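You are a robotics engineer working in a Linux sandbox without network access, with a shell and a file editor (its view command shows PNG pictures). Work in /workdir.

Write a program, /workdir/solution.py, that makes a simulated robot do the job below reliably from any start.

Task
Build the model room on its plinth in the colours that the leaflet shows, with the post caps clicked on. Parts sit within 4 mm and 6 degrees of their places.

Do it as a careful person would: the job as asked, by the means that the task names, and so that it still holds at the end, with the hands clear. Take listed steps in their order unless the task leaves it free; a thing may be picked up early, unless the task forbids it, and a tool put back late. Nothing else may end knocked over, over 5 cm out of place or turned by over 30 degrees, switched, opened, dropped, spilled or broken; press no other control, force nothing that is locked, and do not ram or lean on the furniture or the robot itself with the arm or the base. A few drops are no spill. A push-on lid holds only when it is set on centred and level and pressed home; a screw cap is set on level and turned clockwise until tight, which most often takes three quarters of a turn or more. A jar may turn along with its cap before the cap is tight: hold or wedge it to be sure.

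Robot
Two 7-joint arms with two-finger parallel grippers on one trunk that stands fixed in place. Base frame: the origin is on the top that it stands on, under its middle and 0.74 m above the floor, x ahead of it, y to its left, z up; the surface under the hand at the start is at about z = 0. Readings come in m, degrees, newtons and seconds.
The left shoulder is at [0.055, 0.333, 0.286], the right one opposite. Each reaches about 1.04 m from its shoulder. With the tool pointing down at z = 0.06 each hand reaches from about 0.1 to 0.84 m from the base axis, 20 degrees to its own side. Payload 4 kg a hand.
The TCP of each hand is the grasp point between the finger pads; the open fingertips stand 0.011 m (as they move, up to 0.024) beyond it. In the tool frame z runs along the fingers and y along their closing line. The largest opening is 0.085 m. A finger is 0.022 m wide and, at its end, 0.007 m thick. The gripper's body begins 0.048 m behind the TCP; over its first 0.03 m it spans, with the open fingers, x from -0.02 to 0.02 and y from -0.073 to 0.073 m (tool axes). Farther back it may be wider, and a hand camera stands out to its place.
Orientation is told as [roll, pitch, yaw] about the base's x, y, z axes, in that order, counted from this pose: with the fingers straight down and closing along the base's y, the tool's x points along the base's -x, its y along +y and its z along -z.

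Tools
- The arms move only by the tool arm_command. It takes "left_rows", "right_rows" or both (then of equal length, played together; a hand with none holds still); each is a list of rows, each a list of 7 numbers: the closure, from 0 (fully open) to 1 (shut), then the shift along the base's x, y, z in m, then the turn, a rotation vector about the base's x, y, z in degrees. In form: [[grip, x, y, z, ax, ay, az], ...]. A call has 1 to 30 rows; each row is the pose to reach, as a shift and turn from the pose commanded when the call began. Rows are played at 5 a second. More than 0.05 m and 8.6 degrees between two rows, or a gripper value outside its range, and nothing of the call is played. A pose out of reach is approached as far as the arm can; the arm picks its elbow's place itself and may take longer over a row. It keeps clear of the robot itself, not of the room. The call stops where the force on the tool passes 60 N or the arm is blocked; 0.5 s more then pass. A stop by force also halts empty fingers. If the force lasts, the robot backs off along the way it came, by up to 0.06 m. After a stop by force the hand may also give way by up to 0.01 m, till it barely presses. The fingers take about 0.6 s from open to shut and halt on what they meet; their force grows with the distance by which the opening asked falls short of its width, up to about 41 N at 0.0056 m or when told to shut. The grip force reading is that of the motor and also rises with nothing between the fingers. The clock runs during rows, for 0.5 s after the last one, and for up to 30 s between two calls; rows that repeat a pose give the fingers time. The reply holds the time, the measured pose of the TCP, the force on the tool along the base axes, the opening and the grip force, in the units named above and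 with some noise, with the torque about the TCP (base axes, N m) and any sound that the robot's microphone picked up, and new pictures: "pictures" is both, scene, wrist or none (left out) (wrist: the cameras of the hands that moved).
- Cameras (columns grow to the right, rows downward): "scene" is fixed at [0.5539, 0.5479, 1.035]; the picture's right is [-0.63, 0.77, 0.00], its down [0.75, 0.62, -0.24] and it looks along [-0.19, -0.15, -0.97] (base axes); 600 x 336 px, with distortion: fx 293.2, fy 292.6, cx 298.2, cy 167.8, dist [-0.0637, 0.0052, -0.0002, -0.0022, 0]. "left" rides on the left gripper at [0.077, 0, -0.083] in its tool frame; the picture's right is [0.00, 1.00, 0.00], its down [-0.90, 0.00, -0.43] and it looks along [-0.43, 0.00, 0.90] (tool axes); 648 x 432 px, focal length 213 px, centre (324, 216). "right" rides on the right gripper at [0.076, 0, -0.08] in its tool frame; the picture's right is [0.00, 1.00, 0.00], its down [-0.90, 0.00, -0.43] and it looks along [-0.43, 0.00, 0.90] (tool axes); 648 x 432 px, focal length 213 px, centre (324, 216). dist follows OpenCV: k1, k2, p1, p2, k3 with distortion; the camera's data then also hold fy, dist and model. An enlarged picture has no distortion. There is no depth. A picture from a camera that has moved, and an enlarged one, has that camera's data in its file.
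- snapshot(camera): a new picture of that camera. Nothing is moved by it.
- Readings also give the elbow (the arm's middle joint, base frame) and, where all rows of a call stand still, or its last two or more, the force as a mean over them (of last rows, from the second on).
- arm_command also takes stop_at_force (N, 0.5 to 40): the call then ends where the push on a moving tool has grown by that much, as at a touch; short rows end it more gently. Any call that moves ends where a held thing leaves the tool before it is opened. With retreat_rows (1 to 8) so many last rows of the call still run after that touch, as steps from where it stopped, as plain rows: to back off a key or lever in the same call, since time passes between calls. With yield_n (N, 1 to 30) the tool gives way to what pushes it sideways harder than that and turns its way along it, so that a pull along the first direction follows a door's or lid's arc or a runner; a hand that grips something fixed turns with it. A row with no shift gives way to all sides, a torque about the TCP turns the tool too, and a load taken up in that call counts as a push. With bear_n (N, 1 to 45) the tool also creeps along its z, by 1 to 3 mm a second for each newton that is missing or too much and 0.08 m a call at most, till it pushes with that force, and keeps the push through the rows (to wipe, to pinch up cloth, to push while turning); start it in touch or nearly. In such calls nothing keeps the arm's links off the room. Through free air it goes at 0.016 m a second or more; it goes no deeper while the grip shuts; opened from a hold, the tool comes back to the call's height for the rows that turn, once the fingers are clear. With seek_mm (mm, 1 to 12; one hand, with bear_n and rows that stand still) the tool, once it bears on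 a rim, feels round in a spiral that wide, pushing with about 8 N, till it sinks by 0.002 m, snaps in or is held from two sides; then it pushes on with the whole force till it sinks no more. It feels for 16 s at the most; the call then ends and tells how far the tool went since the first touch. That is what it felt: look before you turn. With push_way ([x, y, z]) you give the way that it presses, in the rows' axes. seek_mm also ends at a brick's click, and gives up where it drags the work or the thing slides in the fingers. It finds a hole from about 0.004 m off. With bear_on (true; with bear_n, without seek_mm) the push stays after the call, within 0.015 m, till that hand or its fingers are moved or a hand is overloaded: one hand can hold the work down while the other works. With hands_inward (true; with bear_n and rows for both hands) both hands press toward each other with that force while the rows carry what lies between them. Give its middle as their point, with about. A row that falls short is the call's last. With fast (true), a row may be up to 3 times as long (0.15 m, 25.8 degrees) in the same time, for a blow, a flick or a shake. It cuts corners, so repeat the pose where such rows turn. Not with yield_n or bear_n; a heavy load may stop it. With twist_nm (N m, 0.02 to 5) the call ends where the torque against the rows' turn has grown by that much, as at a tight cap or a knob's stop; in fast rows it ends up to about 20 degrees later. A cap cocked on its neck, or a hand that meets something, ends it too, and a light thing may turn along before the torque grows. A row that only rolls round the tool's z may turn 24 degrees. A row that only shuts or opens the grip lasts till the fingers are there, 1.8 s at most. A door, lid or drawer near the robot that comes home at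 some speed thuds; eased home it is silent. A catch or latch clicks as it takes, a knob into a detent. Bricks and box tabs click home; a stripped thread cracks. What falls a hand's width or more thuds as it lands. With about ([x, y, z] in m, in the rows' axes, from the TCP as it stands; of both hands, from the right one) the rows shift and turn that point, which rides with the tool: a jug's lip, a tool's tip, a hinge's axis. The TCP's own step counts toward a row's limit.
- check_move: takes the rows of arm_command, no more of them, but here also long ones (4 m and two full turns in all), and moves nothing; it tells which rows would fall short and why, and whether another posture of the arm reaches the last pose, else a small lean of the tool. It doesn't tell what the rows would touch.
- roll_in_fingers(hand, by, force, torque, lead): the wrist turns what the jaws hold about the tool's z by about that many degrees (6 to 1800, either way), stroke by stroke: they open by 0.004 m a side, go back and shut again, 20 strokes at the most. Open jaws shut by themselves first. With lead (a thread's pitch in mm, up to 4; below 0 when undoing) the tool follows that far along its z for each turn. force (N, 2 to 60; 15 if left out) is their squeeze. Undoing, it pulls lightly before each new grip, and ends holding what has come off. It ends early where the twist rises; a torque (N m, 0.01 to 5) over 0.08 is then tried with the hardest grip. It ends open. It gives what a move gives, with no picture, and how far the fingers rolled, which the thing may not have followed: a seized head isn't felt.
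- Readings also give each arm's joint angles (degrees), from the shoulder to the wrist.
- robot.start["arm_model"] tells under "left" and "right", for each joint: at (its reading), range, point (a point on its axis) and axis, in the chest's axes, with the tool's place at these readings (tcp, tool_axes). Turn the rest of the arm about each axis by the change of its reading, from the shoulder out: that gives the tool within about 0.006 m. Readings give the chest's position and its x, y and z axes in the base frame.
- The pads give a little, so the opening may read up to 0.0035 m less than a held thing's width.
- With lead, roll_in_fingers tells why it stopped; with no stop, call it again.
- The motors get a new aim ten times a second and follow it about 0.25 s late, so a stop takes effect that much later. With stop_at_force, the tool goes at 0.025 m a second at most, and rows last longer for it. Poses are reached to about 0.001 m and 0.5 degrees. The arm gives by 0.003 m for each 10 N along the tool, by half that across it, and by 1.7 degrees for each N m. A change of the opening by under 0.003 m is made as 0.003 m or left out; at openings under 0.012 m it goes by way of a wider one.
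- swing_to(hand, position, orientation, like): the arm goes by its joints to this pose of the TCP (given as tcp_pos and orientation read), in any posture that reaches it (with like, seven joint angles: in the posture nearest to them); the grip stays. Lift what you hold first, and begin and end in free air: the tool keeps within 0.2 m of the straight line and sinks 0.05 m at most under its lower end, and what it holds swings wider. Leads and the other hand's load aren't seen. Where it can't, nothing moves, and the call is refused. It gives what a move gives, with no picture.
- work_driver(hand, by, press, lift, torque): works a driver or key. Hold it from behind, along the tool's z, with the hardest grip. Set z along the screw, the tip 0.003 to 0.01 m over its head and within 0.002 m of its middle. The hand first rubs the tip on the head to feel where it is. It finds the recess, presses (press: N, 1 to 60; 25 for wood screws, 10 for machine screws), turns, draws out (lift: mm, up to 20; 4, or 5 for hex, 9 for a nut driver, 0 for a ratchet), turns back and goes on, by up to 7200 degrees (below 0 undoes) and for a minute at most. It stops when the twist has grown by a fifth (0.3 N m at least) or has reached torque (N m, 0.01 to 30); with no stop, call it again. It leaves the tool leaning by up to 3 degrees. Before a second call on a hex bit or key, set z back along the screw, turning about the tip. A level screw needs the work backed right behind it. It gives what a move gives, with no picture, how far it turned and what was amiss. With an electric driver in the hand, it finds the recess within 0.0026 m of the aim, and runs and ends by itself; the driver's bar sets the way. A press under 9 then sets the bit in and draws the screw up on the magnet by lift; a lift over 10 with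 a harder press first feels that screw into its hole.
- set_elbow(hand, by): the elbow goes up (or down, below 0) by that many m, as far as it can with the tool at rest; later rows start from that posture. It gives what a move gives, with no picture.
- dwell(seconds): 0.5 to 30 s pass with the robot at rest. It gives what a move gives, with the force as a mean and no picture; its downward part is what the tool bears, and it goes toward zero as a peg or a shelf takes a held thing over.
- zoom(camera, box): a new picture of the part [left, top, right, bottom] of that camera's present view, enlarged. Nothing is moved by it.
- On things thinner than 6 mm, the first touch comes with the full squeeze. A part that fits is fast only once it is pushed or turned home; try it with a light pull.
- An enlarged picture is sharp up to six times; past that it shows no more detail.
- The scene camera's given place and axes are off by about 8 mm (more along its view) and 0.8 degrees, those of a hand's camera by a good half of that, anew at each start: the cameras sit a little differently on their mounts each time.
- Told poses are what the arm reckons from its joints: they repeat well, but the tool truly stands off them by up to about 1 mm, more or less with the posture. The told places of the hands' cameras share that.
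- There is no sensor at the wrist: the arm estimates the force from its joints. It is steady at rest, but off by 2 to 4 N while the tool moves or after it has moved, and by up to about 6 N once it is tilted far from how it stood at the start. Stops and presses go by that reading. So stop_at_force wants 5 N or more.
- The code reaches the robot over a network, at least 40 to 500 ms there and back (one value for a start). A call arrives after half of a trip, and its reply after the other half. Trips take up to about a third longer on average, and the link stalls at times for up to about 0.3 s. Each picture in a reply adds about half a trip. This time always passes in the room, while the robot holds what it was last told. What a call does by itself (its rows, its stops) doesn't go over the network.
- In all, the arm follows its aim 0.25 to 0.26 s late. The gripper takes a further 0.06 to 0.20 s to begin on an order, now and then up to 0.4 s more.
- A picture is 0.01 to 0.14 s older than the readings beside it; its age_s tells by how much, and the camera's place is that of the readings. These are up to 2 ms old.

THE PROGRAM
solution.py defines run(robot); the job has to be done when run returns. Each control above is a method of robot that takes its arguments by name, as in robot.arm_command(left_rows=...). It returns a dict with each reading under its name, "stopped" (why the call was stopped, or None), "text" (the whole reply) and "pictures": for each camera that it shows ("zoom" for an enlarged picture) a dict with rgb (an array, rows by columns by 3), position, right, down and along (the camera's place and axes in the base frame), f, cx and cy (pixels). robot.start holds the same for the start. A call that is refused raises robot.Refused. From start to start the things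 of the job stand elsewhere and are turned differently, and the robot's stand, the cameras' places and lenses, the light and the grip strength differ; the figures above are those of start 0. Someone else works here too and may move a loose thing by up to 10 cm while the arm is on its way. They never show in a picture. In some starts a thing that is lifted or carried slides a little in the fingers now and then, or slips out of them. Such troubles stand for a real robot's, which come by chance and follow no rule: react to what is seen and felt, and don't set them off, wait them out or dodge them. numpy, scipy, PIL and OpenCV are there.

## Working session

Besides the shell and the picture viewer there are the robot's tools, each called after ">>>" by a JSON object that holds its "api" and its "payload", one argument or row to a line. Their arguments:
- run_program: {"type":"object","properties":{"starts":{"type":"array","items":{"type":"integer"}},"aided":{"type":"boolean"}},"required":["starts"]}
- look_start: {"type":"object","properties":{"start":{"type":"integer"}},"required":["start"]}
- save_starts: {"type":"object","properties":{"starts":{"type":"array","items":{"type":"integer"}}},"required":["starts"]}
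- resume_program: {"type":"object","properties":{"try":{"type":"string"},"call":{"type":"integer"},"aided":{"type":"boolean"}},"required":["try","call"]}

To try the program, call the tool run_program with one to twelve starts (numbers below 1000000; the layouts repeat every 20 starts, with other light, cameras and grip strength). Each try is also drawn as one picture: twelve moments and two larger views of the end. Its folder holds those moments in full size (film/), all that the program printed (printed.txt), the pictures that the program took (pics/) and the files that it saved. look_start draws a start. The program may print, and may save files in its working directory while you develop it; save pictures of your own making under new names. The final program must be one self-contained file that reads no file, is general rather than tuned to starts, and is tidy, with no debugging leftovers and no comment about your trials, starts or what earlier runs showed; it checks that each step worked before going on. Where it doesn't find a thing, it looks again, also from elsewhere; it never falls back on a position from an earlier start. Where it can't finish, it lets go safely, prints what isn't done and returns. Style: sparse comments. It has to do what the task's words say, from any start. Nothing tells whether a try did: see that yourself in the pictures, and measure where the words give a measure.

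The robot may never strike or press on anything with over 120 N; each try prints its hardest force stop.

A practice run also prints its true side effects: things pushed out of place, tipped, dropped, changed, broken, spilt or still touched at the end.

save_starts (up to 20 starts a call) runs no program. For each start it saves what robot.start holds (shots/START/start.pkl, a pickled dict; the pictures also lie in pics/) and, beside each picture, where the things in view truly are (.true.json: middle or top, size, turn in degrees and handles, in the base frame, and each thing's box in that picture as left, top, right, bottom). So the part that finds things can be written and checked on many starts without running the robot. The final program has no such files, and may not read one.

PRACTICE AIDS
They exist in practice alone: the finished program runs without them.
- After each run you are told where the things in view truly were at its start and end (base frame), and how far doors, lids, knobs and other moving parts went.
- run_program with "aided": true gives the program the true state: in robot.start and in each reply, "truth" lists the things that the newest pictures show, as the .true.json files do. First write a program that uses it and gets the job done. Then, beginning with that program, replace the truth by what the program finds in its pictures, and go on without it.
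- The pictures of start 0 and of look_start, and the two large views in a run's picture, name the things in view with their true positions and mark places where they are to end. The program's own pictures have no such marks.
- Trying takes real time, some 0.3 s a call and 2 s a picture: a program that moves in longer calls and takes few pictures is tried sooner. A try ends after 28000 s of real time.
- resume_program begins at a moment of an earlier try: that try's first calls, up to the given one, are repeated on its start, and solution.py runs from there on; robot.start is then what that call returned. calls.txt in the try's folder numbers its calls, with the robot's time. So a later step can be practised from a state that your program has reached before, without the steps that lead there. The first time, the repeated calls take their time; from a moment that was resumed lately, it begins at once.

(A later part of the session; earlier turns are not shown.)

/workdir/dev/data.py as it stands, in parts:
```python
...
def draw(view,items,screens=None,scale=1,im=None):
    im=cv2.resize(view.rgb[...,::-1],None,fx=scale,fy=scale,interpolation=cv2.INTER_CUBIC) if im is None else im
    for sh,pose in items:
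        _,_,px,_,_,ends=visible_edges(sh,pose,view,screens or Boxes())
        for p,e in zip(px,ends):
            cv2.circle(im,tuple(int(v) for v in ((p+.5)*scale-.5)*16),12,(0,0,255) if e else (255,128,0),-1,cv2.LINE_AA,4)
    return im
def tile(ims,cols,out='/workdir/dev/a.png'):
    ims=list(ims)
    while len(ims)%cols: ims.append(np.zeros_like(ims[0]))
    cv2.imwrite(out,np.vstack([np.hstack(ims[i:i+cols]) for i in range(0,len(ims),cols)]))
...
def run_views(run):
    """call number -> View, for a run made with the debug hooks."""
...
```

>>> {"api": "run_program", "payload": {
  "starts": [300,301,302,303,304,305,306,307,308,309,310,311],
  "aided": true
}}

```text
start 300: the program ran to its end; ended at 847 s after 470 calls; force stops 0; side effects: none; picture: runs/040_start300/film.png
truly, at the start (base frame, m): model plinth middle [0.314, 0.338, 0.011], turned -12.0 degrees; grooved post middle [0.33, 0.536, 0.085], turned 90.0 degrees; grooved post middle [0.33, 0.59, 0.085], turned 90.0 degrees; grooved post middle [0.33, 0.644, 0.085], turned 90.0 degrees; green dado panel middle [0.442, 0.068, 0.029], turned 75.0 degrees; blue dado panel middle [0.484, 0.057, 0.029], turned 75.0 degrees; dado rail middle [0.445, 0.59, 0.015], turned 90.0 degrees; dado rail middle [0.49, 0.59, 0.015], turned 90.0 degrees; yellow window wall middle [0.314, 0.101, 0.042], turned 75.0 degrees; pink clock wall middle [0.399, 0.079, 0.042], turned 75.0 degrees; post cap middle [0.375, 0.536, 0.017], turned -103.0 degrees; post cap middle [0.29, 0.503, 0.009], turned -59.0 degrees; post cap middle [0.39, 0.646, 0.017], turned 90.0 degrees; grey window wall middle [0.357, 0.09, 0.042], turned 75.0 degrees; wall panel rack middle [0.399, 0.079, 0.01],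 turned 75.0 degrees; pump barrel middle [0.24, -0.1, 0.048], turned 90.0 degrees
truly, at the end (base frame, m): model plinth middle [0.373, 0.344, 0.011], turned -13.0 degrees; grooved post middle [0.319, 0.43, 0.08], turned -13.0 degrees; grooved post middle [0.287, 0.29, 0.08], turned -13.0 degrees; grooved post middle [0.459, 0.399, 0.08], turned -13.0 degrees; green dado panel middle [0.389, 0.415, 0.043], turned 167.0 degrees; blue dado panel middle [0.303, 0.361, 0.043], turned 77.0 degrees; dado rail middle [0.303, 0.36, 0.071], turned 77.0 degrees; dado rail middle [0.389, 0.414, 0.071], turned -13.0 degrees; yellow window wall middle [0.389, 0.414, 0.112], turned 167.0 degrees; pink clock wall middle [0.303, 0.36, 0.112], turned 77.0 degrees; post cap middle [0.459, 0.399, 0.157], turned -115.0 degrees; post cap middle [0.287, 0.29, 0.157], turned 138.0 degrees; post cap middle [0.319, 0.43, 0.157], turned -27.0 degrees; dose collar middle [0.28, -0.255, 0.007], turned 90.0 degrees; plunger knob middle [0.277, -0.18, 0.013], turned 90.0 degrees; stirring paddle middle [0.135, -0.245, 0.061], turned 90.0 degrees
The model room is built.

start 301: the program ran to its end; ended at 1119 s after 539 calls; force stops 0; side effects: none; picture: runs/040_start301/film.png
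truly, at the start (base frame, m): model plinth middle [0.246, 0.408, 0.011], turned -180.0 degrees; grooved post middle [0.17, 0.214, 0.085], turned -90.0 degrees; grooved post middle [0.17, 0.16, 0.085], turned -90.0 degrees; grooved post middle [0.17, 0.106, 0.085], turned -90.0 degrees; green dado panel middle [0.031, 0.638, 0.029], turned -86.0 degrees; blue dado panel middle [-0.013, 0.635, 0.029], turned -86.0 degrees; dado rail middle [0.01, 0.16, 0.015], turned -90.0 degrees; yellow window wall middle [0.162, 0.647, 0.042], turned -86.0 degrees; pink clock wall middle [0.074, 0.641, 0.042], turned -86.0 degrees; folded teal t-shirt middle [0.33, 0.025, 0.031], turned -89.0 degrees; folded teal t-shirt middle [0.34, 0.029, 0.01], turned -91.0 degrees; roller sleeve middle [0.325, -0.175, 0.051], turned -90.0 degrees; teal t-shirt middle [0.383, 0.6, 0.032], its own corners (two of the hem, then the upper outer ends) [[0.304, 0.595, 0.001], [0.376, 0.604, 0.001], [0.432, 0.501, 0.001], [0.328, 0.676, 0.001]], the middle of its top edge [0.467, 0.577, 0.005], 20% lying open; roller cage middle [0.235, -0.22, 0.024], turned -90.0 degrees; post rack middle [0.095, 0.16, 0.014], turned -90.0 degrees; flanged roller hub middle [0.305, -0.29, 0.009], turned -90.0 degrees
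truly, at the end (base frame, m): model plinth middle [0.353, 0.379, 0.011], turned 178.0 degrees; grooved post middle [0.279, 0.309, 0.08], turned -2.0 degrees; grooved post middle [0.423, 0.304, 0.08], turned 88.0 degrees; grooved post middle [0.428, 0.448, 0.08], turned 88.0 degrees; green dado panel middle [0.351, 0.307, 0.043], turned 178.0 degrees; blue dado panel middle [0.426, 0.376, 0.043], turned -92.0 degrees; dado rail middle [0.426, 0.376, 0.071], turned 88.0 degrees; dado rail middle [0.351, 0.307, 0.071], turned -2.0 degrees; yellow window wall middle [0.352, 0.307, 0.112], turned 178.0 degrees; pink clock wall middle [0.425, 0.376, 0.112], turned -92.0 degrees; post cap middle [0.423, 0.304, 0.157], turned 43.0 degrees; post cap middle [0.428, 0.448, 0.157], turned -177.0 degrees; post cap middle [0.279, 0.309, 0.157], turned -32.0 degrees; roller frame middle [0.362, -0.39, 0.093], turned 0.0 degrees; roller sleeve middle [0.325, -0.175, 0.051], turned -90.0 degrees; flanged roller hub middle [0.305, -0.29, 0.009], turned -90.0 degrees
green dado panel: the part slipped out of the fingers
green dado panel: the right hand did not get where it was sent
The model room is built.

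start 302: the program ran to its end; ended at 922 s after 475 calls; force stops 0; side effects: none; picture: runs/040_start302/film.png
truly, at the start (base frame, m): model plinth middle [0.367, 0.347, 0.011], turned 12.0 degrees; grooved post middle [0.28, 0.536, 0.085], turned 90.0 degrees; grooved post middle [0.28, 0.59, 0.085], turned 90.0 degrees; grooved post middle [0.28, 0.644, 0.085], turned 90.0 degrees; green dado panel middle [0.414, 0.063, 0.029], turned 84.0 degrees; blue dado panel middle [0.457, 0.058, 0.029], turned 84.0 degrees; dado rail middle [0.395, 0.59, 0.015], turned 90.0 degrees; dado rail middle [0.485, 0.57, 0.006], turned 81.0 degrees; yellow window wall middle [0.282, 0.077, 0.042], turned 84.0 degrees; pink clock wall middle [0.37, 0.068, 0.042], turned 84.0 degrees; post cap middle [0.357, 0.519, 0.017], turned -91.0 degrees; post cap middle [0.34, 0.59, 0.017], turned 90.0 degrees; post cap middle [0.458, 0.684, 0.009], turned 87.0 degrees; folded teal t-shirt middle [0.12, 0.725, 0.031], turned 91.0 degrees; roller sleeve middle [0.125, 0.925, 0.051], turned 90.0 degrees; folded teal t-shirt middle [0.11, 0.721, 0.01], turned 89.0 degrees
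truly, at the end (base frame, m): model plinth middle [0.386, 0.344, 0.011], turned 12.0 degrees; grooved post middle [0.301, 0.4, 0.08], turned 102.0 degrees; grooved post middle [0.442, 0.429, 0.08], turned 102.0 degrees; grooved post middle [0.33, 0.259, 0.08], turned 12.0 degrees; green dado panel middle [0.371, 0.415, 0.043], turned -169.0 degrees; blue dado panel middle [0.315, 0.329, 0.043], turned -78.0 degrees; dado rail middle [0.371, 0.414, 0.071], turned 12.0 degrees; dado rail middle [0.315, 0.33, 0.071], turned 102.0 degrees; yellow window wall middle [0.371, 0.414, 0.112], turned -168.0 degrees; pink clock wall middle [0.315, 0.329, 0.112], turned 102.0 degrees; post cap middle [0.33, 0.259, 0.157], turned 41.0 degrees; post cap middle [0.442, 0.429, 0.157], turned 102.0 degrees; post cap middle [0.301, 0.4, 0.157], turned 8.0 degrees; dose collar middle [0.23, -0.255, 0.007], turned 90.0 degrees; plunger knob middle [0.227, -0.18, 0.013], turned 90.0 degrees; grey window wall middle [0.326, 0.072, 0.042], turned 84.0 degrees
The model room is built.

start 303: the program ran to its end; ended at 1201 s after 544 calls; force stops 0; side effects: none; picture: runs/040_start303/film.png
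truly, at the start (base frame, m): model plinth middle [0.355, 0.353, 0.011], turned 29.0 degrees; grooved post middle [0.28, 0.536, 0.085], turned 90.0 degrees; grooved post middle [0.28, 0.59, 0.085], turned 90.0 degrees; grooved post middle [0.28, 0.644, 0.085], turned 90.0 degrees; green dado panel middle [0.4, 0.077, 0.029], turned 105.0 degrees; blue dado panel middle [0.442, 0.088, 0.029], turned 105.0 degrees; dado rail middle [0.395, 0.59, 0.015], turned 90.0 degrees; dado rail middle [0.44, 0.59, 0.015], turned 90.0 degrees; yellow window wall middle [0.273, 0.042, 0.042], turned 105.0 degrees; pink clock wall middle [0.358, 0.065, 0.042], turned 105.0 degrees; post cap middle [0.34, 0.534, 0.017], turned 90.0 degrees; post cap middle [0.354, 0.58, 0.017], turned 71.0 degrees; post cap middle [0.357, 0.629, 0.017], turned -132.0 degrees; grey window wall middle [0.315, 0.054, 0.042], turned 105.0 degrees; wall panel rack middle [0.358, 0.065, 0.01], turned 105.0 degrees; pump barrel middle [0.19, -0.1, 0.048], turned 90.0 degrees
truly, at the end (base frame, m): model plinth middle [0.373, 0.355, 0.011], turned 30.0 degrees; grooved post middle [0.275, 0.382, 0.08], turned 30.0 degrees; grooved post middle [0.4, 0.453, 0.08], turned -60.0 degrees; grooved post middle [0.346, 0.257, 0.08], turned 29.0 degrees; green dado panel middle [0.337, 0.418, 0.043], turned -150.0 degrees; blue dado panel middle [0.311, 0.32, 0.043], turned 120.0 degrees; dado rail middle [0.311, 0.32, 0.071], turned -60.0 degrees; dado rail middle [0.337, 0.418, 0.071], turned 29.0 degrees; yellow window wall middle [0.337, 0.418, 0.112], turned -151.0 degrees; pink clock wall middle [0.31, 0.32, 0.112], turned 119.0 degrees; post cap middle [0.275, 0.382, 0.157], turned -4.0 degrees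; post cap middle [0.346, 0.257, 0.157], turned -139.0 degrees; post cap middle [0.4, 0.453, 0.157], turned -88.0 degrees; dose collar middle [0.23, -0.255, 0.007], turned 90.0 degrees; plunger knob middle [0.227, -0.18, 0.013], turned 90.0 degrees; barrel cap middle [0.16, -0.22, 0.009], turned 90.0 degrees
post 3: the part slipped out of the fingers
green dado panel: the part slipped out of the fingers
post cap 2: the cap is not where it was
The model room is built.

start 304: the program ran to its end; ended at 830 s after 451 calls; force stops 0; side effects: none; picture: runs/040_start304/film.png
truly, at the start (base frame, m): model plinth middle [0.366, 0.36, 0.011], turned -138.0 degrees; grooved post middle [0.28, 0.536, 0.085], turned 90.0 degrees; grooved post middle [0.28, 0.59, 0.085], turned 90.0 degrees; grooved post middle [0.28, 0.644, 0.085], turned 90.0 degrees; green dado panel middle [0.403, 0.077, 0.029], turned 85.0 degrees; blue dado panel middle [0.447, 0.073, 0.029], turned 85.0 degrees; dado rail middle [0.395, 0.59, 0.015], turned 90.0 degrees; dado rail middle [0.44, 0.59, 0.015], turned 90.0 degrees; yellow window wall middle [0.272, 0.088, 0.042], turned 85.0 degrees; pink clock wall middle [0.359, 0.08, 0.042], turned 85.0 degrees; post cap middle [0.34, 0.534, 0.017], turned 90.0 degrees; post cap middle [0.34, 0.59, 0.017], turned 90.0 degrees; post cap middle [0.34, 0.646, 0.017], turned 90.0 degrees; grey window wall middle [0.316, 0.084, 0.042], turned 85.0 degrees; wall panel rack middle [0.359, 0.08, 0.01], turned 85.0 degrees; folded teal t-shirt middle [0.12, 0.725, 0.031], turned 91.0 degrees
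truly, at the end (base frame, m): model plinth middle [0.366, 0.359, 0.011], turned -138.0 degrees; grooved post middle [0.36, 0.257, 0.08], turned -138.0 degrees; grooved post middle [0.372, 0.461, 0.08], turned 42.0 degrees; grooved post middle [0.468, 0.353, 0.08], turned -48.0 degrees; green dado panel middle [0.414, 0.305, 0.043], turned -138.0 degrees; blue dado panel middle [0.42, 0.407, 0.043], turned 132.0 degrees; dado rail middle [0.42, 0.407, 0.071], turned -48.0 degrees; dado rail middle [0.414, 0.305, 0.071], turned 42.0 degrees; yellow window wall middle [0.414, 0.305, 0.112], turned -138.0 degrees; pink clock wall middle [0.42, 0.407, 0.112], turned -48.0 degrees; post cap middle [0.468, 0.353, 0.157], turned -34.0 degrees; post cap middle [0.372, 0.461, 0.157], turned -138.0 degrees; post cap middle [0.36, 0.257, 0.157], turned -79.0 degrees; dose collar middle [0.23, -0.255, 0.007], turned 90.0 degrees; plunger knob middle [0.227, -0.18, 0.013], turned 90.0 degrees; grey window wall middle [0.315, 0.084, 0.042], turned 85.0 degrees
The model room is built.

start 305: the program ran to its end; ended at 889 s after 470 calls; force stops 0; side effects: none; picture: runs/040_start305/film.png
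truly, at the start (base frame, m): model plinth middle [0.307, 0.333, 0.011], turned -178.0 degrees; grooved post middle [0.283, 0.544, 0.085], turned 85.0 degrees; grooved post middle [0.288, 0.598, 0.085], turned 85.0 degrees; grooved post middle [0.292, 0.652, 0.085], turned 85.0 degrees; green dado panel middle [0.365, 0.119, 0.029], turned 122.0 degrees; blue dado panel middle [0.403, 0.142, 0.029], turned 122.0 degrees; dado rail middle [0.402, 0.589, 0.015], turned 85.0 degrees; dado rail middle [0.447, 0.585, 0.015], turned 85.0 degrees; yellow window wall middle [0.253, 0.05, 0.042], turned 122.0 degrees; pink clock wall middle [0.328, 0.096, 0.042], turned 122.0 degrees; post cap middle [0.343, 0.538, 0.017], turned 85.0 degrees; post cap middle [0.347, 0.593, 0.017], turned 85.0 degrees; post cap middle [0.352, 0.649, 0.017], turned 85.0 degrees; grey window wall middle [0.29, 0.073, 0.042], turned 122.0 degrees; wall panel rack middle [0.328, 0.096, 0.01], turned 122.0 degrees; folded teal t-shirt middle [0.12, 0.725, 0.031], turned 91.0 degrees
truly, at the end (base frame, m): model plinth middle [0.336, 0.323, 0.011], turned -178.0 degrees; grooved post middle [0.411, 0.254, 0.08], turned -88.0 degrees; grooved post middle [0.267, 0.249, 0.08], turned 2.0 degrees; grooved post middle [0.405, 0.398, 0.08], turned 3.0 degrees; green dado panel middle [0.339, 0.251, 0.043], turned -178.0 degrees; blue dado panel middle [0.408, 0.327, 0.043], turned 92.0 degrees; dado rail middle [0.408, 0.326, 0.071], turned -88.0 degrees; dado rail middle [0.339, 0.251, 0.071], turned 2.0 degrees; yellow window wall middle [0.339, 0.251, 0.112], turned -178.0 degrees; pink clock wall middle [0.408, 0.327, 0.112], turned 92.0 degrees; post cap middle [0.411, 0.254, 0.157],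 turned 132.0 degrees; post cap middle [0.267, 0.249, 0.157], turned -47.0 degrees; post cap middle [0.405, 0.398, 0.157], turned 177.0 degrees; dose collar middle [0.23, -0.255, 0.007], turned 90.0 degrees; plunger knob middle [0.227, -0.18, 0.013], turned 90.0 degrees; grey window wall middle [0.29, 0.073, 0.042], turned 122.0 degrees
The model room is built.

start 306: the program ran to its end; ended at 896 s after 462 calls; force stops 0; side effects: none; picture: runs/040_start306/film.png
truly, at the start (base frame, m): model plinth middle [0.322, 0.36, 0.011], turned 155.0 degrees; grooved post middle [0.293, 0.552, 0.085], turned 83.0 degrees; grooved post middle [0.3, 0.605, 0.085], turned 83.0 degrees; grooved post middle [0.307, 0.659, 0.085], turned 83.0 degrees; green dado panel middle [0.401, 0.108, 0.029], turned 109.0 degrees; blue dado panel middle [0.442, 0.122, 0.029], turned 109.0 degrees; dado rail middle [0.42, 0.635, 0.015], turned 83.0 degrees; dado rail middle [0.459, 0.585, 0.015], turned 83.0 degrees; yellow window wall middle [0.276, 0.065, 0.042], turned 109.0 degrees; pink clock wall middle [0.359, 0.094, 0.042], turned 109.0 degrees; post cap middle [0.378, 0.602, 0.017], turned 83.0 degrees; post cap middle [0.404, 0.536, 0.017], turned -43.0 degrees; post cap middle [0.367, 0.653, 0.017], turned 83.0 degrees; grey window wall middle [0.317, 0.08, 0.042], turned 109.0 degrees; folded teal t-shirt middle [0.12, 0.725, 0.031], turned 91.0 degrees; roller sleeve middle [0.125, 0.925, 0.051], turned 90.0 degrees
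truly, at the end (base frame, m): model plinth middle [0.38, 0.358, 0.011], turned 155.0 degrees; grooved post middle [0.414, 0.262, 0.08], turned -115.0 degrees; grooved post middle [0.475, 0.393, 0.08], turned 155.0 degrees; grooved post middle [0.284, 0.323, 0.08], turned -25.0 degrees; green dado panel middle [0.35, 0.293, 0.043], turned 155.0 degrees; blue dado panel middle [0.445, 0.327, 0.043], turned -115.0 degrees; dado rail middle [0.445, 0.327, 0.071], turned 65.0 degrees; dado rail middle [0.349, 0.293, 0.071], turned -25.0 degrees; yellow window wall middle [0.35, 0.292, 0.112], turned 155.0 degrees; pink clock wall middle [0.445, 0.328, 0.112], turned 65.0 degrees; post cap middle [0.284, 0.323, 0.157], turned 101.0 degrees; post cap middle [0.414, 0.262, 0.157], turned -112.0 degrees; post cap middle [0.475, 0.393, 0.157], turned 133.0 degrees; dose collar middle [0.23, -0.255, 0.007], turned 90.0 degrees; plunger knob middle [0.227, -0.18, 0.013], turned 90.0 degrees; grey window wall middle [0.317, 0.08, 0.042], turned 109.0 degrees
The model room is built.

start 307: the program ran to its end; ended at 1075 s after 453 calls; force stops 0; side effects: none; picture: runs/040_start307/film.png
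truly, at the start (base frame, m): model plinth middle [0.365, 0.381, 0.011], turned 86.0 degrees; grooved post middle [0.28, 0.536, 0.085], turned 90.0 degrees; grooved post middle [0.28, 0.59, 0.085], turned 90.0 degrees; grooved post middle [0.28, 0.644, 0.085], turned 90.0 degrees; green dado panel middle [0.413, 0.134, 0.029], turned 84.0 degrees; blue dado panel middle [0.457, 0.129, 0.029], turned 84.0 degrees; dado rail middle [0.395, 0.59, 0.015], turned 90.0 degrees; dado rail middle [0.44, 0.59, 0.015], turned 90.0 degrees; yellow window wall middle [0.282, 0.147, 0.042], turned 84.0 degrees; pink clock wall middle [0.37, 0.138, 0.042], turned 84.0 degrees; post cap middle [0.34, 0.534, 0.017], turned 90.0 degrees; post cap middle [0.331, 0.605, 0.017], turned -87.0 degrees; post cap middle [0.348, 0.659, 0.017], turned 4.0 degrees; folded teal t-shirt middle [0.12, 0.725, 0.031], turned 91.0 degrees; grey window wall middle [0.326, 0.143, 0.042], turned 84.0 degrees; roller sleeve middle [0.125, 0.925, 0.051], turned 90.0 degrees
truly, at the end (base frame, m): model plinth middle [0.365, 0.381, 0.011], turned 86.0 degrees; grooved post middle [0.298, 0.458, 0.08], turned -3.0 degrees; grooved post middle [0.433, 0.305, 0.08], turned 86.0 degrees; grooved post middle [0.289, 0.314, 0.08], turned -4.0 degrees; green dado panel middle [0.294, 0.387, 0.043], turned 86.0 degrees; blue dado panel middle [0.361, 0.309, 0.043], turned 177.0 degrees; dado rail middle [0.361, 0.31, 0.071], turned -4.0 degrees; dado rail middle [0.294, 0.386, 0.071], turned 86.0 degrees; yellow window wall middle [0.294, 0.386, 0.112], turned -94.0 degrees; pink clock wall middle [0.361, 0.31, 0.112], turned 176.0 degrees; post cap middle [0.289, 0.314, 0.157], turned 72.0 degrees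; post cap middle [0.298, 0.458, 0.157], turned -16.0 degrees; post cap middle [0.433, 0.305, 0.157], turned 10.0 degrees; grey window wall middle [0.326, 0.143, 0.042], turned 84.0 degrees; dose collar middle [0.23, -0.255, 0.007], turned 90.0 degrees; plunger knob middle [0.227, -0.18, 0.013], turned 90.0 degrees
The model room is built.

start 308: the program ran to its end; ended at 917 s after 455 calls; force stops 0; side effects: none; picture: runs/040_start308/film.png
truly, at the start (base frame, m): model plinth middle [0.345, 0.358, 0.011], turned -119.0 degrees; grooved post middle [0.28, 0.536, 0.085], turned 90.0 degrees; grooved post middle [0.28, 0.59, 0.085], turned 90.0 degrees; grooved post middle [0.28, 0.644, 0.085], turned 90.0 degrees; green dado panel middle [0.377, 0.083, 0.029], turned 99.0 degrees; blue dado panel middle [0.42, 0.09, 0.029], turned 99.0 degrees; dado rail middle [0.395, 0.59, 0.015], turned 90.0 degrees; dado rail middle [0.44, 0.59, 0.015], turned 90.0 degrees; yellow window wall middle [0.246, 0.061, 0.042], turned 99.0 degrees; pink clock wall middle [0.333, 0.075, 0.042], turned 99.0 degrees; post cap middle [0.354, 0.55, 0.017], turned -11.0 degrees; post cap middle [0.34, 0.59, 0.017], turned 90.0 degrees; post cap middle [0.335, 0.684, 0.009], turned -44.0 degrees; folded teal t-shirt middle [0.12, 0.725, 0.031], turned 91.0 degrees; roller sleeve middle [0.125, 0.925, 0.051], turned 90.0 degrees; folded teal t-shirt middle [0.11, 0.721, 0.01], turned 89.0 degrees
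truly, at the end (base frame, m): model plinth middle [0.345, 0.358, 0.011], turned -119.0 degrees; grooved post middle [0.443, 0.386, 0.08], turned -29.0 degrees; grooved post middle [0.373, 0.26, 0.08], turned -29.0 degrees; grooved post middle [0.317, 0.456, 0.08], turned -120.0 degrees; green dado panel middle [0.408, 0.323, 0.043], turned -119.0 degrees; blue dado panel middle [0.38, 0.421, 0.043], turned 151.0 degrees; dado rail middle [0.38, 0.42, 0.071], turned -29.0 degrees; dado rail middle [0.408, 0.323, 0.071], turned -119.0 degrees; yellow window wall middle [0.407, 0.323, 0.112], turned -119.0 degrees; pink clock wall middle [0.38, 0.421, 0.112], turned 151.0 degrees; post cap middle [0.443, 0.386, 0.157], turned -129.0 degrees; post cap middle [0.317, 0.456, 0.157], turned 76.0 degrees; post cap middle [0.373, 0.26, 0.157], turned 107.0 degrees; dose collar middle [0.23, -0.255, 0.007], turned 90.0 degrees; plunger knob middle [0.227, -0.18, 0.013], turned 90.0 degrees; barrel cap middle [0.16, -0.22, 0.009], turned 90.0 degrees
The model room is built.

start 309: the program ran to its end; ended at 1042 s after 469 calls; force stops 0; side effects: none; picture: runs/040_start309/film.png
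truly, at the start (base frame, m): model plinth middle [0.328, 0.334, 0.011], turned 167.0 degrees; grooved post middle [0.28, 0.536, 0.085], turned 90.0 degrees; grooved post middle [0.28, 0.59, 0.085], turned 90.0 degrees; grooved post middle [0.28, 0.644, 0.085], turned 90.0 degrees; green dado panel middle [0.405, 0.056, 0.029], turned 80.0 degrees; blue dado panel middle [0.449, 0.048, 0.029], turned 80.0 degrees; dado rail middle [0.395, 0.59, 0.015], turned 90.0 degrees; dado rail middle [0.44, 0.59, 0.015], turned 90.0 degrees; yellow window wall middle [0.275, 0.079, 0.042], turned 80.0 degrees; pink clock wall middle [0.362, 0.064, 0.042], turned 80.0 degrees; post cap middle [0.331, 0.716, 0.009], turned -48.0 degrees; post cap middle [0.389, 0.741, 0.009], turned -179.0 degrees; post cap middle [0.351, 0.625, 0.017], turned 14.0 degrees; folded teal t-shirt middle [0.12, 0.725, 0.031], turned 91.0 degrees; roller sleeve middle [0.125, 0.925, 0.051], turned 90.0 degrees; grey window wall middle [0.319, 0.072, 0.042], turned 80.0 degrees
truly, at the end (base frame, m): model plinth middle [0.36, 0.26, 0.011], turned 162.0 degrees; grooved post middle [0.269, 0.214, 0.08], turned 72.0 degrees; grooved post middle [0.406, 0.169, 0.08], turned -18.0 degrees; grooved post middle [0.451, 0.306, 0.08], turned 72.0 degrees; green dado panel middle [0.338, 0.192, 0.043], turned 162.0 degrees; blue dado panel middle [0.429, 0.238, 0.043], turned 72.0 degrees; dado rail middle [0.429, 0.238, 0.071], turned -108.0 degrees; dado rail middle [0.338, 0.191, 0.071], turned -18.0 degrees; yellow window wall middle [0.338, 0.192, 0.112], turned 162.0 degrees; pink clock wall middle [0.428, 0.238, 0.112], turned 72.0 degrees; post cap middle [0.269, 0.214, 0.157], turned -82.0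 degrees; post cap middle [0.451, 0.306, 0.157], turned -9.0 degrees; post cap middle [0.406, 0.169, 0.157], turned -19.0 degrees; dose collar middle [0.23, -0.255, 0.007], turned 90.0 degrees; plunger knob middle [0.227, -0.18, 0.013], turned 90.0 degrees; grey window wall middle [0.318, 0.072, 0.042], turned 80.0 degrees
The model room is built.

start 310: the program ran to its end; ended at 546 s after 264 calls; force stops 0; side effects: model post is still touched; picture: runs/040_start310/film.png
truly, at the start (base frame, m): model plinth middle [0.394, -0.337, 0.011], turned -18.0 degrees; grooved post middle [0.38, -0.164, 0.085], turned 90.0 degrees; grooved post middle [0.38, -0.11, 0.085], turned 90.0 degrees; grooved post middle [0.38, -0.056, 0.085], turned 90.0 degrees; green dado panel middle [0.514, -0.578, 0.029], turned 101.0 degrees; blue dado panel middle [0.557, -0.57, 0.029], turned 101.0 degrees; dado rail middle [0.495, -0.11, 0.015], turned 90.0 degrees; dado rail middle [0.54, -0.11, 0.015], turned 90.0 degrees; yellow window wall middle [0.385, -0.602, 0.042], turned 101.0 degrees; pink clock wall middle [0.471, -0.586, 0.042], turned 101.0 degrees; post cap middle [0.422, -0.169, 0.017], turned 162.0 degrees; post cap middle [0.455, -0.113, 0.017], turned -31.0 degrees; post cap middle [0.425, -0.054, 0.017], turned -50.0 degrees; grey window wall middle [0.428, -0.594, 0.042], turned 101.0 degrees; folded teal t-shirt middle [0.22, 0.025, 0.031], turned 91.0 degrees; post rack middle [0.455, -0.11, 0.014], turned 90.0 degrees
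truly, at the end (base frame, m): model plinth middle [0.393, -0.339, 0.011], turned -17.0 degrees; grooved post middle [0.422, -0.159, 0.093], turned 85.0 degrees; grooved post middle [0.314, -0.239, 0.031], turned 163.0 degrees; grooved post middle [0.3, -0.644, 0.331], turned -137.0 degrees; green dado panel middle [0.514, -0.578, 0.029], turned 101.0 degrees; blue dado panel middle [0.557, -0.57, 0.029], turned 101.0 degrees; dado rail middle [0.479, -0.303, 0.029], turned -94.0 degrees; dado rail middle [0.509, -0.327, 0.007], turned 67.0 degrees; yellow window wall middle [0.385, -0.602, 0.042], turned 101.0 degrees; pink clock wall middle [0.471, -0.586, 0.042], turned 101.0 degrees; post cap middle [0.436, -0.241, 0.009], turned 154.0 degrees; post cap middle [0.462, -0.248, 0.009], turned -76.0 degrees; post cap middle [0.454, -0.228, 0.012], turned -13.0 degrees; roller cage middle [0.315, 0.27, 0.024], turned 90.0 degrees; roller sleeve middle [0.225, 0.225, 0.051], turned 90.0 degrees; roller frame middle [0.188, 0.44, 0.093], turned 180.0 degrees
post 1: the post is not in its place
post 1: the post is not where it was
post 1: the right hand did not get where it was sent
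post 1: the right hand did not get where it was sent
post 1: the right hand did not get where it was sent
post 1: the right hand did not get where it was sent
post 1: arm_command was refused: row 1 steps farther than a row can; nothing moved
post 1: the right hand did not get where it was sent
post 1: the right hand did not get where it was sent
post 1: the right hand did not get where it was sent
post 1: the right hand did not get where it was sent
post 1: the right hand did not get where it was sent
last check: the right hand did not get where it was sent
last check: the right hand did not get where it was sent
hands: the right hand did not get where it was sent
hands: the right hand did not get where it was sent
hands: the right hand did not get where it was sent
Not done: post 1, post 2, post 3, blue dado panel, green dado panel, left dado rail, right dado rail, pink clock wall, yellow window wall, post cap 1, post cap 2, post cap 3

start 311: the program ran to its end; ended at 1030 s after 475 calls; force stops 0; side effects: none; picture: runs/040_start311/film.png
truly, at the start (base frame, m): model plinth middle [0.396, 0.329, 0.011], turned -79.0 degrees; grooved post middle [0.28, 0.536, 0.085], turned 90.0 degrees; grooved post middle [0.28, 0.59, 0.085], turned 90.0 degrees; grooved post middle [0.28, 0.644, 0.085], turned 90.0 degrees; green dado panel middle [0.377, 0.072, 0.029], turned 86.0 degrees; blue dado panel middle [0.421, 0.069, 0.029], turned 86.0 degrees; dado rail middle [0.395, 0.59, 0.015], turned 90.0 degrees; dado rail middle [0.478, 0.523, 0.006], turned -94.0 degrees; yellow window wall middle [0.245, 0.081, 0.042], turned 86.0 degrees; pink clock wall middle [0.333, 0.075, 0.042], turned 86.0 degrees; post cap middle [0.237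, 0.554, 0.011], turned 82.0 degrees; post cap middle [0.316, 0.593, 0.017], turned 90.0 degrees; post cap middle [0.35, 0.549, 0.017], turned 145.0 degrees; post rack middle [0.355, 0.59, 0.014], turned 90.0 degrees; grey window wall middle [0.289, 0.078, 0.042], turned 86.0 degrees; wall panel rack middle [0.333, 0.075, 0.01], turned 86.0 degrees
truly, at the end (base frame, m): model plinth middle [0.396, 0.329, 0.011], turned -79.0 degrees; grooved post middle [0.454, 0.413, 0.08], turned 11.0 degrees; grooved post middle [0.312, 0.386, 0.08], turned 101.0 degrees; grooved post middle [0.481, 0.271, 0.08], turned 101.0 degrees; green dado panel middle [0.467, 0.342, 0.043], turned -79.0 degrees; blue dado panel middle [0.383, 0.4, 0.043], turned -169.0 degrees; dado rail middle [0.467, 0.342, 0.071], turned 101.0 degrees; dado rail middle [0.383, 0.399, 0.071], turned -169.0 degrees; yellow window wall middle [0.467, 0.342, 0.112], turned 101.0 degrees; pink clock wall middle [0.384, 0.399, 0.112], turned -169.0 degrees; post cap middle [0.312, 0.386, 0.157], turned 92.0 degrees; post cap middle [0.481, 0.271, 0.157], turned 12.0 degrees; post cap middle [0.454, 0.413, 0.157], turned 166.0 degrees; dose collar middle [0.23, -0.255, 0.007], turned 90.0 degrees; plunger knob middle [0.227, -0.18, 0.013], turned 90.0 degrees; grey window wall middle [0.289, 0.078, 0.042], turned 86.0 degrees
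The model room is built.
```

```bash
cd /workdir; head -c 9000 runs/040_start310/log.txt | cut -c1-230
```

```text
[25]  sweep -> cap/go1.08(455,-113) rail/wh1.07(495,-110) wall/pi1.07(471,-586) rail/wh1.06(540,-110) cap/go1.05(425,-54) cap/go1.02(422,-169) post/wh1.00(380,-110) wall/ye0.97(384,-602) dado/bl0.94(557,-570) dado/gr0.79(514,-578)
[25] set_up -> right plinth(393.5,-337.2,-0.0)y-17.7 true(394,-337,0)y-18t0 cam(0.5,-0.5,-4.8)(0.28,0.10,0.62)
[25] do =========== post 1 t=52 cpu=32
[32]  inspect -> 
       cap/gol q1.13 s0.92 n151 (454.9,-113.3,16.2)y-0.0t0.0 true(455,-113,17)y-31t0
       post/whi q1.03 s0.81 n296 (379.9,-110.3,89.5)y-0.2t0.0 true(380,-110,90)y90t0
       cap/gol q1.08 s0.86 n120 (422.0,-169.1,16.1)y0.1t0.0 true(422,-169,17)y162t0
       post/whi q0.99 s0.81 n266 (379.8,-56.3,89.7)y0.3t0.0 true(380,-56,90)y90t0
       cap/gol q1.07 s0.84 n117 (424.8,-54.2,16.1)y-0.1t0.0 true(425,-54,17)y-50t0
[32]  pick post/whi q1.03 s0.81 n296 (379.9,-110.3,89.5)y-0.2t0.0 true(380,-110,90)y90t0 grip(0,0,44) pitch0 cost0.0 open38
[38]  pick -> w0.022
[42]  measure_hold -> post/whi q0.66 s0.51 n156 (349.4,-249.4,125.0)y162.2t6.8 true(350,-249,125)y-17t7 hold(3.2,-0.3,43.1)(-0.0,6.7,0.1)
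[45]  measure_hold -> post/whi q0.61 s0.48 n154 (344.8,-249.3,122.4)y163.3t0.2 true(345,-249,123)y-17t0 hold(3.0,0.1,43.0)(0.1,6.6,0.1)
[50]   measure_hold -> post/whi q0.64 s0.55 n52 (326.3,-243.0,107.1)y162.9t29.5 true(341,-247,107)y-17t0 hold(-13.1,0.1,44.8)(-0.0,-22.9,0.1)
[52]    > arm r bear=12 seek=3 (334.7,-245.5,132.4) F (-0.7,-0.1,0.1) w 0.022  thud
[52]  plant -> True tcp(334.7,-245.5,132.4) seat(339.5,-247.6,131.4) () true(358,-253,96)y-19t33
[61]  find_in_place -> NONE seat(344.9,-249.1,84.9) true(313,-238,35)y163t107
[61]  !! do Trouble('the post is not in its place')
[64] do =========== post 1 t=173 cpu=40
[70]  inspect -> 
       rail/whi q0.67 s0.62 n115 (298.8,-240.1,28.0)y-28.2t96.4 true(479,-303,29)y-94t180
       post/whi q0.67 s0.55 n288 (304.4,-230.4,46.4)y160.5t124.6 true(313,-238,35)y163t107
[70]  pick post/whi q0.99 s0.81 n266 (379.8,-56.3,89.7)y0.3t0.0 true(419,-62,90)y85t0 grip(0,0,44) pitch0 cost0.0 open38
[72]   !! pick Trouble('the post is not where it was')
[75] do =========== post 1 t=199 cpu=44
[82]  inspect -> 
       post/whi q0.89 s0.76 n278 (419.2,-62.6,89.8)y-4.9t0.0 true(419,-62,90)y85t0
[82]  pick post/whi q0.89 s0.76 n278 (419.2,-62.6,89.8)y-4.9t0.0 true(419,-62,90)y85t0 grip(0,0,44) pitch0 cost0.0 open38
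[87]  pick -> w0.022
[91]  measure_hold -> post/whi q0.82 s0.68 n160 (344.7,-249.8,125.2)y-107.2t0.4 true(345,-250,125)y163t0 hold(0.1,-0.0,44.1)(0.1,0.1,-0.0)
[92]   !! plant Trouble('the right hand did not get where it was sent')
[94] put_aside right
[110] put_aside -> (452.7,100.7,0.0)
[116] inspect -> 
[116] do =========== post 1 t=288 cpu=52
[122]  inspect -> 
       post/whi q0.92 s0.73 n264 (451.9,101.9,80.3)y47.8t0.0 true(452,102,81)y138t0
[122]  pick post/whi q0.92 s0.73 n264 (451.9,101.9,80.3)y47.8t0.0 true(452,102,81)y138t0 grip(0,0,44) pitch0 cost0.0 open38
[127]  pick -> w0.022
[131]  measure_hold -> post/whi q0.93 s0.78 n192 (344.6,-249.9,124.8)y72.9t0.3 true(345,-250,125)y-17t0 hold(1.0,0.2,43.1)(-0.1,-0.2,0.1)
[132]   !! plant Trouble('the right hand did not get where it was sent')
[134] do =========== post 1 t=334 cpu=55
[138]  measure_hold -> post/whi q0.79 s0.65 n164 (345.1,-249.1,125.0)y-107.1t1.8 true(345,-249,125)y163t2 hold(1.7,-0.2,42.1)(-0.2,1.7,0.1)
[139]   !! plant Trouble('the right hand did not get where it was sent')
[141] do =========== post 1 t=347 cpu=55
[144]  measure_hold -> post/whi q0.81 s0.68 n158 (345.5,-247.4,125.4)y-106.9t2.1 true(346,-247,125)y163t2 hold(2.2,-0.3,41.5)(0.0,3.6,0.1)
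[145]   !! plant Trouble('the right hand did not get where it was sent')
[147] put_aside right
[164] put_aside -> (452.7,101.0,0.0)
[171] inspect -> 
[171] do =========== post 1 t=401 cpu=60
[177]  inspect -> 
       post/whi q0.89 s0.76 n123 (402.0,44.6,11.7)y48.4t90.0 true(405,48,16)y138t90
[177]  pick post/whi q0.89 s0.76 n123 (402.0,44.6,11.7)y48.4t90.0 true(405,48,16)y138t90 grip(16,0,35) pitch48 cost3.1 open30
[183]  pick -> w0.022
[187]  !! do Trouble('arm_command was refused: row 1 steps farther than a row can; nothing moved')
[189] do =========== post 1 t=450 cpu=63
[190]  !! do Trouble('the right hand did not get where it was sent')
[192] do =========== post 1 t=454 cpu=63
[192]  untwist right [  70.7   12.    33.4   93.8 -174.8  -79.6 -174.7]
[197]  untwist -> [  55.   -15.    73.9  100.9 -155.7  -76.  -121.3]
[198]  !! do Trouble('the right hand did not get where it was sent')
[200] put_aside right
[200]  untwist right [ -95.4  -19.6  -73.1   97.7 -174.4  -81.  -174. ]
[205]  untwist -> [-135.4   -6.2  -90.3   97.7 -165.4  -67.  -155.3]
[206]  !! put_aside Trouble('the right hand did not get where it was sent')
[208] do =========== post 1 t=483 cpu=63
[208]  untwist right [-175.1  -11.7 -121.3   88.6 -175.5  -70.2 -151.6]
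[213]  untwist -> [-135.8   -6.7  -90.2   97.7 -170.   -69.4 -160.1]
[214]  !! do Trouble('the right hand did not get where it was sent')
[216] do =========== post 1 t=495 cpu=63
[216]  untwist right [-113.6  -17.7  -70.5  102.  -175.3  -70.3 -175.1]
[221]  untwist -> [-135.1   -9.2  -86.5   97.8 -168.7  -67.5 -171.6]
[222]  !! do Trouble('the right hand did not get where it was sent')
[222] check ===========
[222]  untwist right [-123.5  -18.   -73.2  100.5 -175.2  -67.8 -175.5]
[227]  untwist -> [-136.2  -13.1  -82.5   97.6 -171.8  -65.9 -172.7]
[228]  !! check Trouble('the right hand did not get where it was sent')
[230] check ===========
[230]  untwist right [-134.7  -14.7  -80.8   96.9 -175.   -68.4 -175.7]
[235]  untwist -> [-136.3  -13.8  -81.9   97.8 -174.5  -66.8 -175. ]
[236]  !! check Trouble('the right hand did not get where it was sent')
[238] put_aside right
[238]  untwist right [-136.4  -14.2  -82.    97.4 -175.   -67.8 -175.7]
[243]  untwist -> [-137.   -13.8  -82.5   97.6 -174.8  -67.2 -175.3]
[244]  !! put_aside Trouble('the right hand did not get where it was sent')
[248] put_aside right
[248]  untwist right [-174.9  -12.5 -120.2   88.2 -175.3  -71.7 -175.3]
[253]  untwist -> [-154.7  -11.1 -101.6   93.4 -175.2  -71.2 -175.5]
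[254]  !! put_aside Trouble('the right hand did not get where it was sent')
[258] put_aside right
[258]  untwist right [-174.9  -11.1 -121.6   89.  -175.4  -72.9 -175.3]
[263]  untwist -> [-162.9  -10.2 -110.7   92.  -175.2  -72.7 -175.3]
[264]  !! put_aside Trouble('the right hand did not get where it was sent')
```

View /workdir/runs/040_start310/film.png

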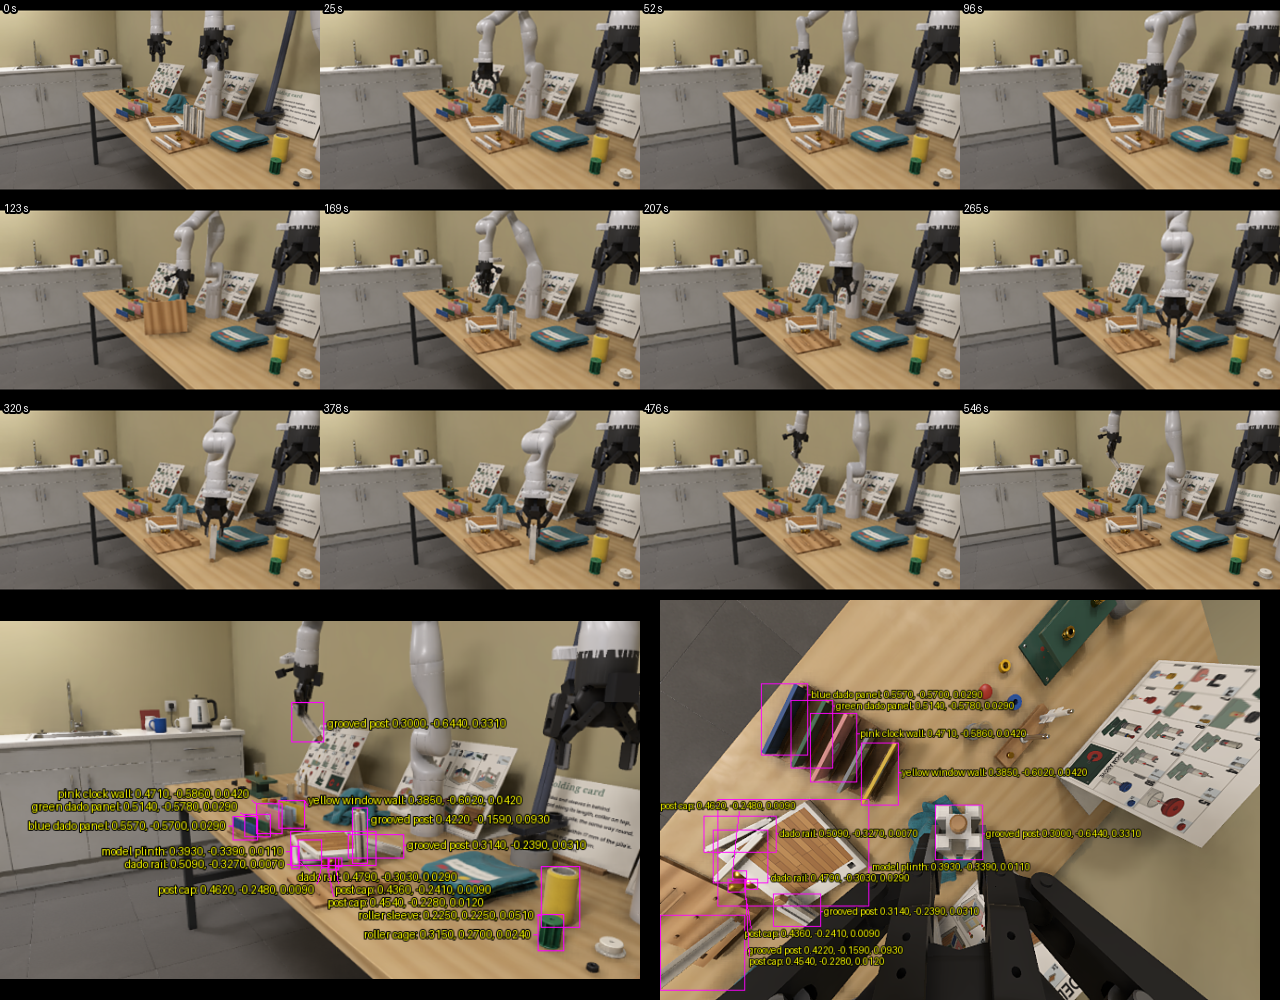

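```bash
cd /workdir && awk -F'[][]' '($2>=33 && $2<=53) || ($2>=178 && $2<=206)' runs/040_start310/moves.txt | cut -c1-200; sed -n '36,42p;184,200p' runs/040_start310/calls.txt | cut -c1-260
```

```text
[33] arm r  (380.0,-110.0,204.7) F (0.1,-0.3,-1.1) w 0.0384   J(56,18,28,107,-10,57,58)
[34] arm r  (379.7,-110.5,195.3) F (0.6,0.8,0.2) w 0.0384   J(54,19,26,108,-10,56,66)
[36] arm r  (379.6,-110.5,195.5) F (0.3,0.7,-0.6) w 0.0384   J(54,19,26,108,-10,56,66)
[37] arm r stop=7 (379.4,-109.9,133.6) F (0.7,-1.1,-0.1) w 0.0384   J(52,25,24,113,-14,45,70)
[38] arm r  (379.4,-109.8,133.7) F (0.6,-1.1,0.1) w 0.022   J(52,25,24,113,-14,45,70)
[39] arm r  (379.0,-110.8,161.8) F (0.5,-0.3,-1.7) w 0.022   J(53,22,25,111,-12,50,68)
[40] arm r  (346.4,-248.2,168.1) F (-1.0,0.5,3.9) w 0.022   J(57,13,48,126,-12,47,-19)
[43] arm r  (346.8,-249.7,165.4) F (-0.1,1.4,-0.6) w 0.022   J(49,18,46,121,-18,54,-9)
[46] arm r  (342.8,-247.5,159.9) F (1.5,-0.1,-1.4) w 0.022   J(49,18,46,122,-19,53,-9)
[47] arm r stop=7 (343.5,-248.1,150.3) F (-0.1,-0.5,0.3) w 0.022 TOUCH  J(48,19,45,123,-20,51,-7)
[48] arm r  (343.7,-248.2,150.1) F (-1.0,-0.5,3.7) w 0.022   J(48,19,45,123,-20,51,-7)
[51] arm r  (339.6,-246.7,150.6) F (-1.0,0.4,1.0) w 0.022   J(90,7,62,145,32,19,-76)
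[52] arm r bear=12 seek=3 (334.7,-245.5,132.4) F (-0.7,-0.1,0.1) w 0.022  thud J(-14,21,-64,145,75,42,-132)
[53] arm r  (334.7,-245.4,132.4) F (-0.7,-0.1,0.4) w 0.0312   J(-14,21,-64,145,75,42,-132)
[178] arm r  (379.2,18.6,59.8) F (-1.6,0.6,-0.2) w 0.0296   J(81,50,48,142,-146,54,-44)
[179] set r hand=right by=0.05272056490306598 (379.4,18.4,59.6) F (-2.2,1.3,-2.0) w 0.03   J(58,41,16,141,-168,45,-15)
[181] arm r  (377.6,17.2,59.8) F (-1.2,0.6,-1.3) w 0.03   J(59,41,16,142,-168,45,-15)
[182] arm r stop=7 (377.8,18.3,28.9) F (0.5,1.1,1.9) w 0.0296   J(58,48,15,141,-169,51,-15)
[183] arm r  (377.1,17.8,27.5) F (-1.0,-0.2,0.1) w 0.022   J(58,48,15,141,-169,51,-15)
[184] arm r  (376.7,18.0,55.8) F (-1.0,0.3,-2.9) w 0.022   J(61,42,18,142,-166,46,-17)
[185] arm r  (363.1,-108.4,257.6) F (1.4,-0.2,-2.0) w 0.022   J(36,13,-10,103,-166,-66,-172)
[186] arm r  (361.3,-119.8,257.6) F (1.0,0.4,-1.2) w 0.022   J(68,14,30,102,-175,-68,-175)
[188] arm l  (360.0,329.8,330.2) F (1.3,-1.0,0.9) w 0.0851   J(22,-2,21,104,1,78,120)
[189] arm r  (362.5,-119.8,287.8) F (1.4,0.4,-1.1) w 0.022   J(68,13,30,98,-174,-74,-175)
[190] arm r  (362.3,-122.1,287.5) F (2.4,0.8,-1.3) w 0.022   J(71,13,34,98,-176,-74,-175)
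[191] arm l  (360.0,329.8,330.2) F (1.3,-0.8,1.0) w 0.0851   J(22,-2,21,104,1,78,120)
[192] arm r  (362.4,-121.4,318.7) F (0.0,0.3,-2.4) w 0.022   J(71,12,33,94,-175,-80,-175)
[193] arm r  (362.4,-121.4,349.1) F (1.2,0.2,-1.6) w 0.022   J(71,11,33,89,-174,-85,-174)
[194] arm r  (377.7,-312.5,357.8) F (1.2,0.8,-2.0) w 0.022   J(57,-3,40,101,-166,-81,-155)
[196] arm r  (334.7,-565.3,357.6) F (1.4,0.4,-1.0) w 0.022   J(55,-15,74,101,-156,-76,-121)
[198] arm r  (339.3,-435.5,358.3) F (1.6,-1.0,-1.6) w 0.022   J(-97,-20,-76,103,-175,-76,-175)
[199] arm l  (360.0,329.8,330.2) F (1.2,-0.9,0.9) w 0.0851   J(22,-2,21,104,1,78,120)
[200] arm r  (339.1,-436.2,389.0) F (1.4,0.6,-2.4) w 0.022   J(-95,-20,-73,98,-174,-81,-174)
[201] arm r  (339.1,-436.2,388.7) F (1.5,0.8,-2.3) w 0.022   J(-96,-20,-73,98,-174,-81,-174)
[202] arm r  (340.6,-538.7,380.1) F (0.6,0.2,-1.6) w 0.022   J(-116,-11,-85,98,-167,-73,-168)
[204] arm r  (294.9,-635.9,380.6) F (0.4,0.4,-1.3) w 0.022   J(-135,-6,-90,98,-165,-67,-155)
[206] arm r  (326.4,-666.9,380.9) F (0.6,0.5,-0.3) w 0.022   J(-175,-12,-121,89,-176,-70,-152)
36 111.2 s arm_command
37 115.2 s arm_command
38 116.7 s arm_command
39 118.2 s arm_command
40 123.0 s arm_command
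41 123.3 s zoom
42 123.9 s zoom
184 438.5 s arm_command
185 445.7 s arm_command
186 447.6 s arm_command
187 449.1 s arm_command
188 450.4 s arm_command
189 451.7 s arm_command
190 452.8 s arm_command
191 454.2 s arm_command
192 455.4 s arm_command
193 457.7 s arm_command
194 461.5 s arm_command
195 470.0 s arm_command
196 471.1 s arm_command
197 472.4 s arm_command
198 473.7 s arm_command
199 476.0 s arm_command
200 477.9 s arm_command
```

```bash
cd /workdir/dev && cat > t80.py <<'E'
from t27 import *
V=run_views('040_start310')
ks=[k for k in sorted(V) if 28<k<51]; print(ks)
ims=[draw(V[k],[]) for k in ks if k>33][:5]
ims.append(cv2.resize(cv2.imread(glob.glob('/workdir/runs/040_start310/film/04*')[0]),(648,432)))
tile(ims,3)
E
python3 t80.py
```

```text
[30, 32, 35, 41, 42, 44, 45, 49, 50]
```

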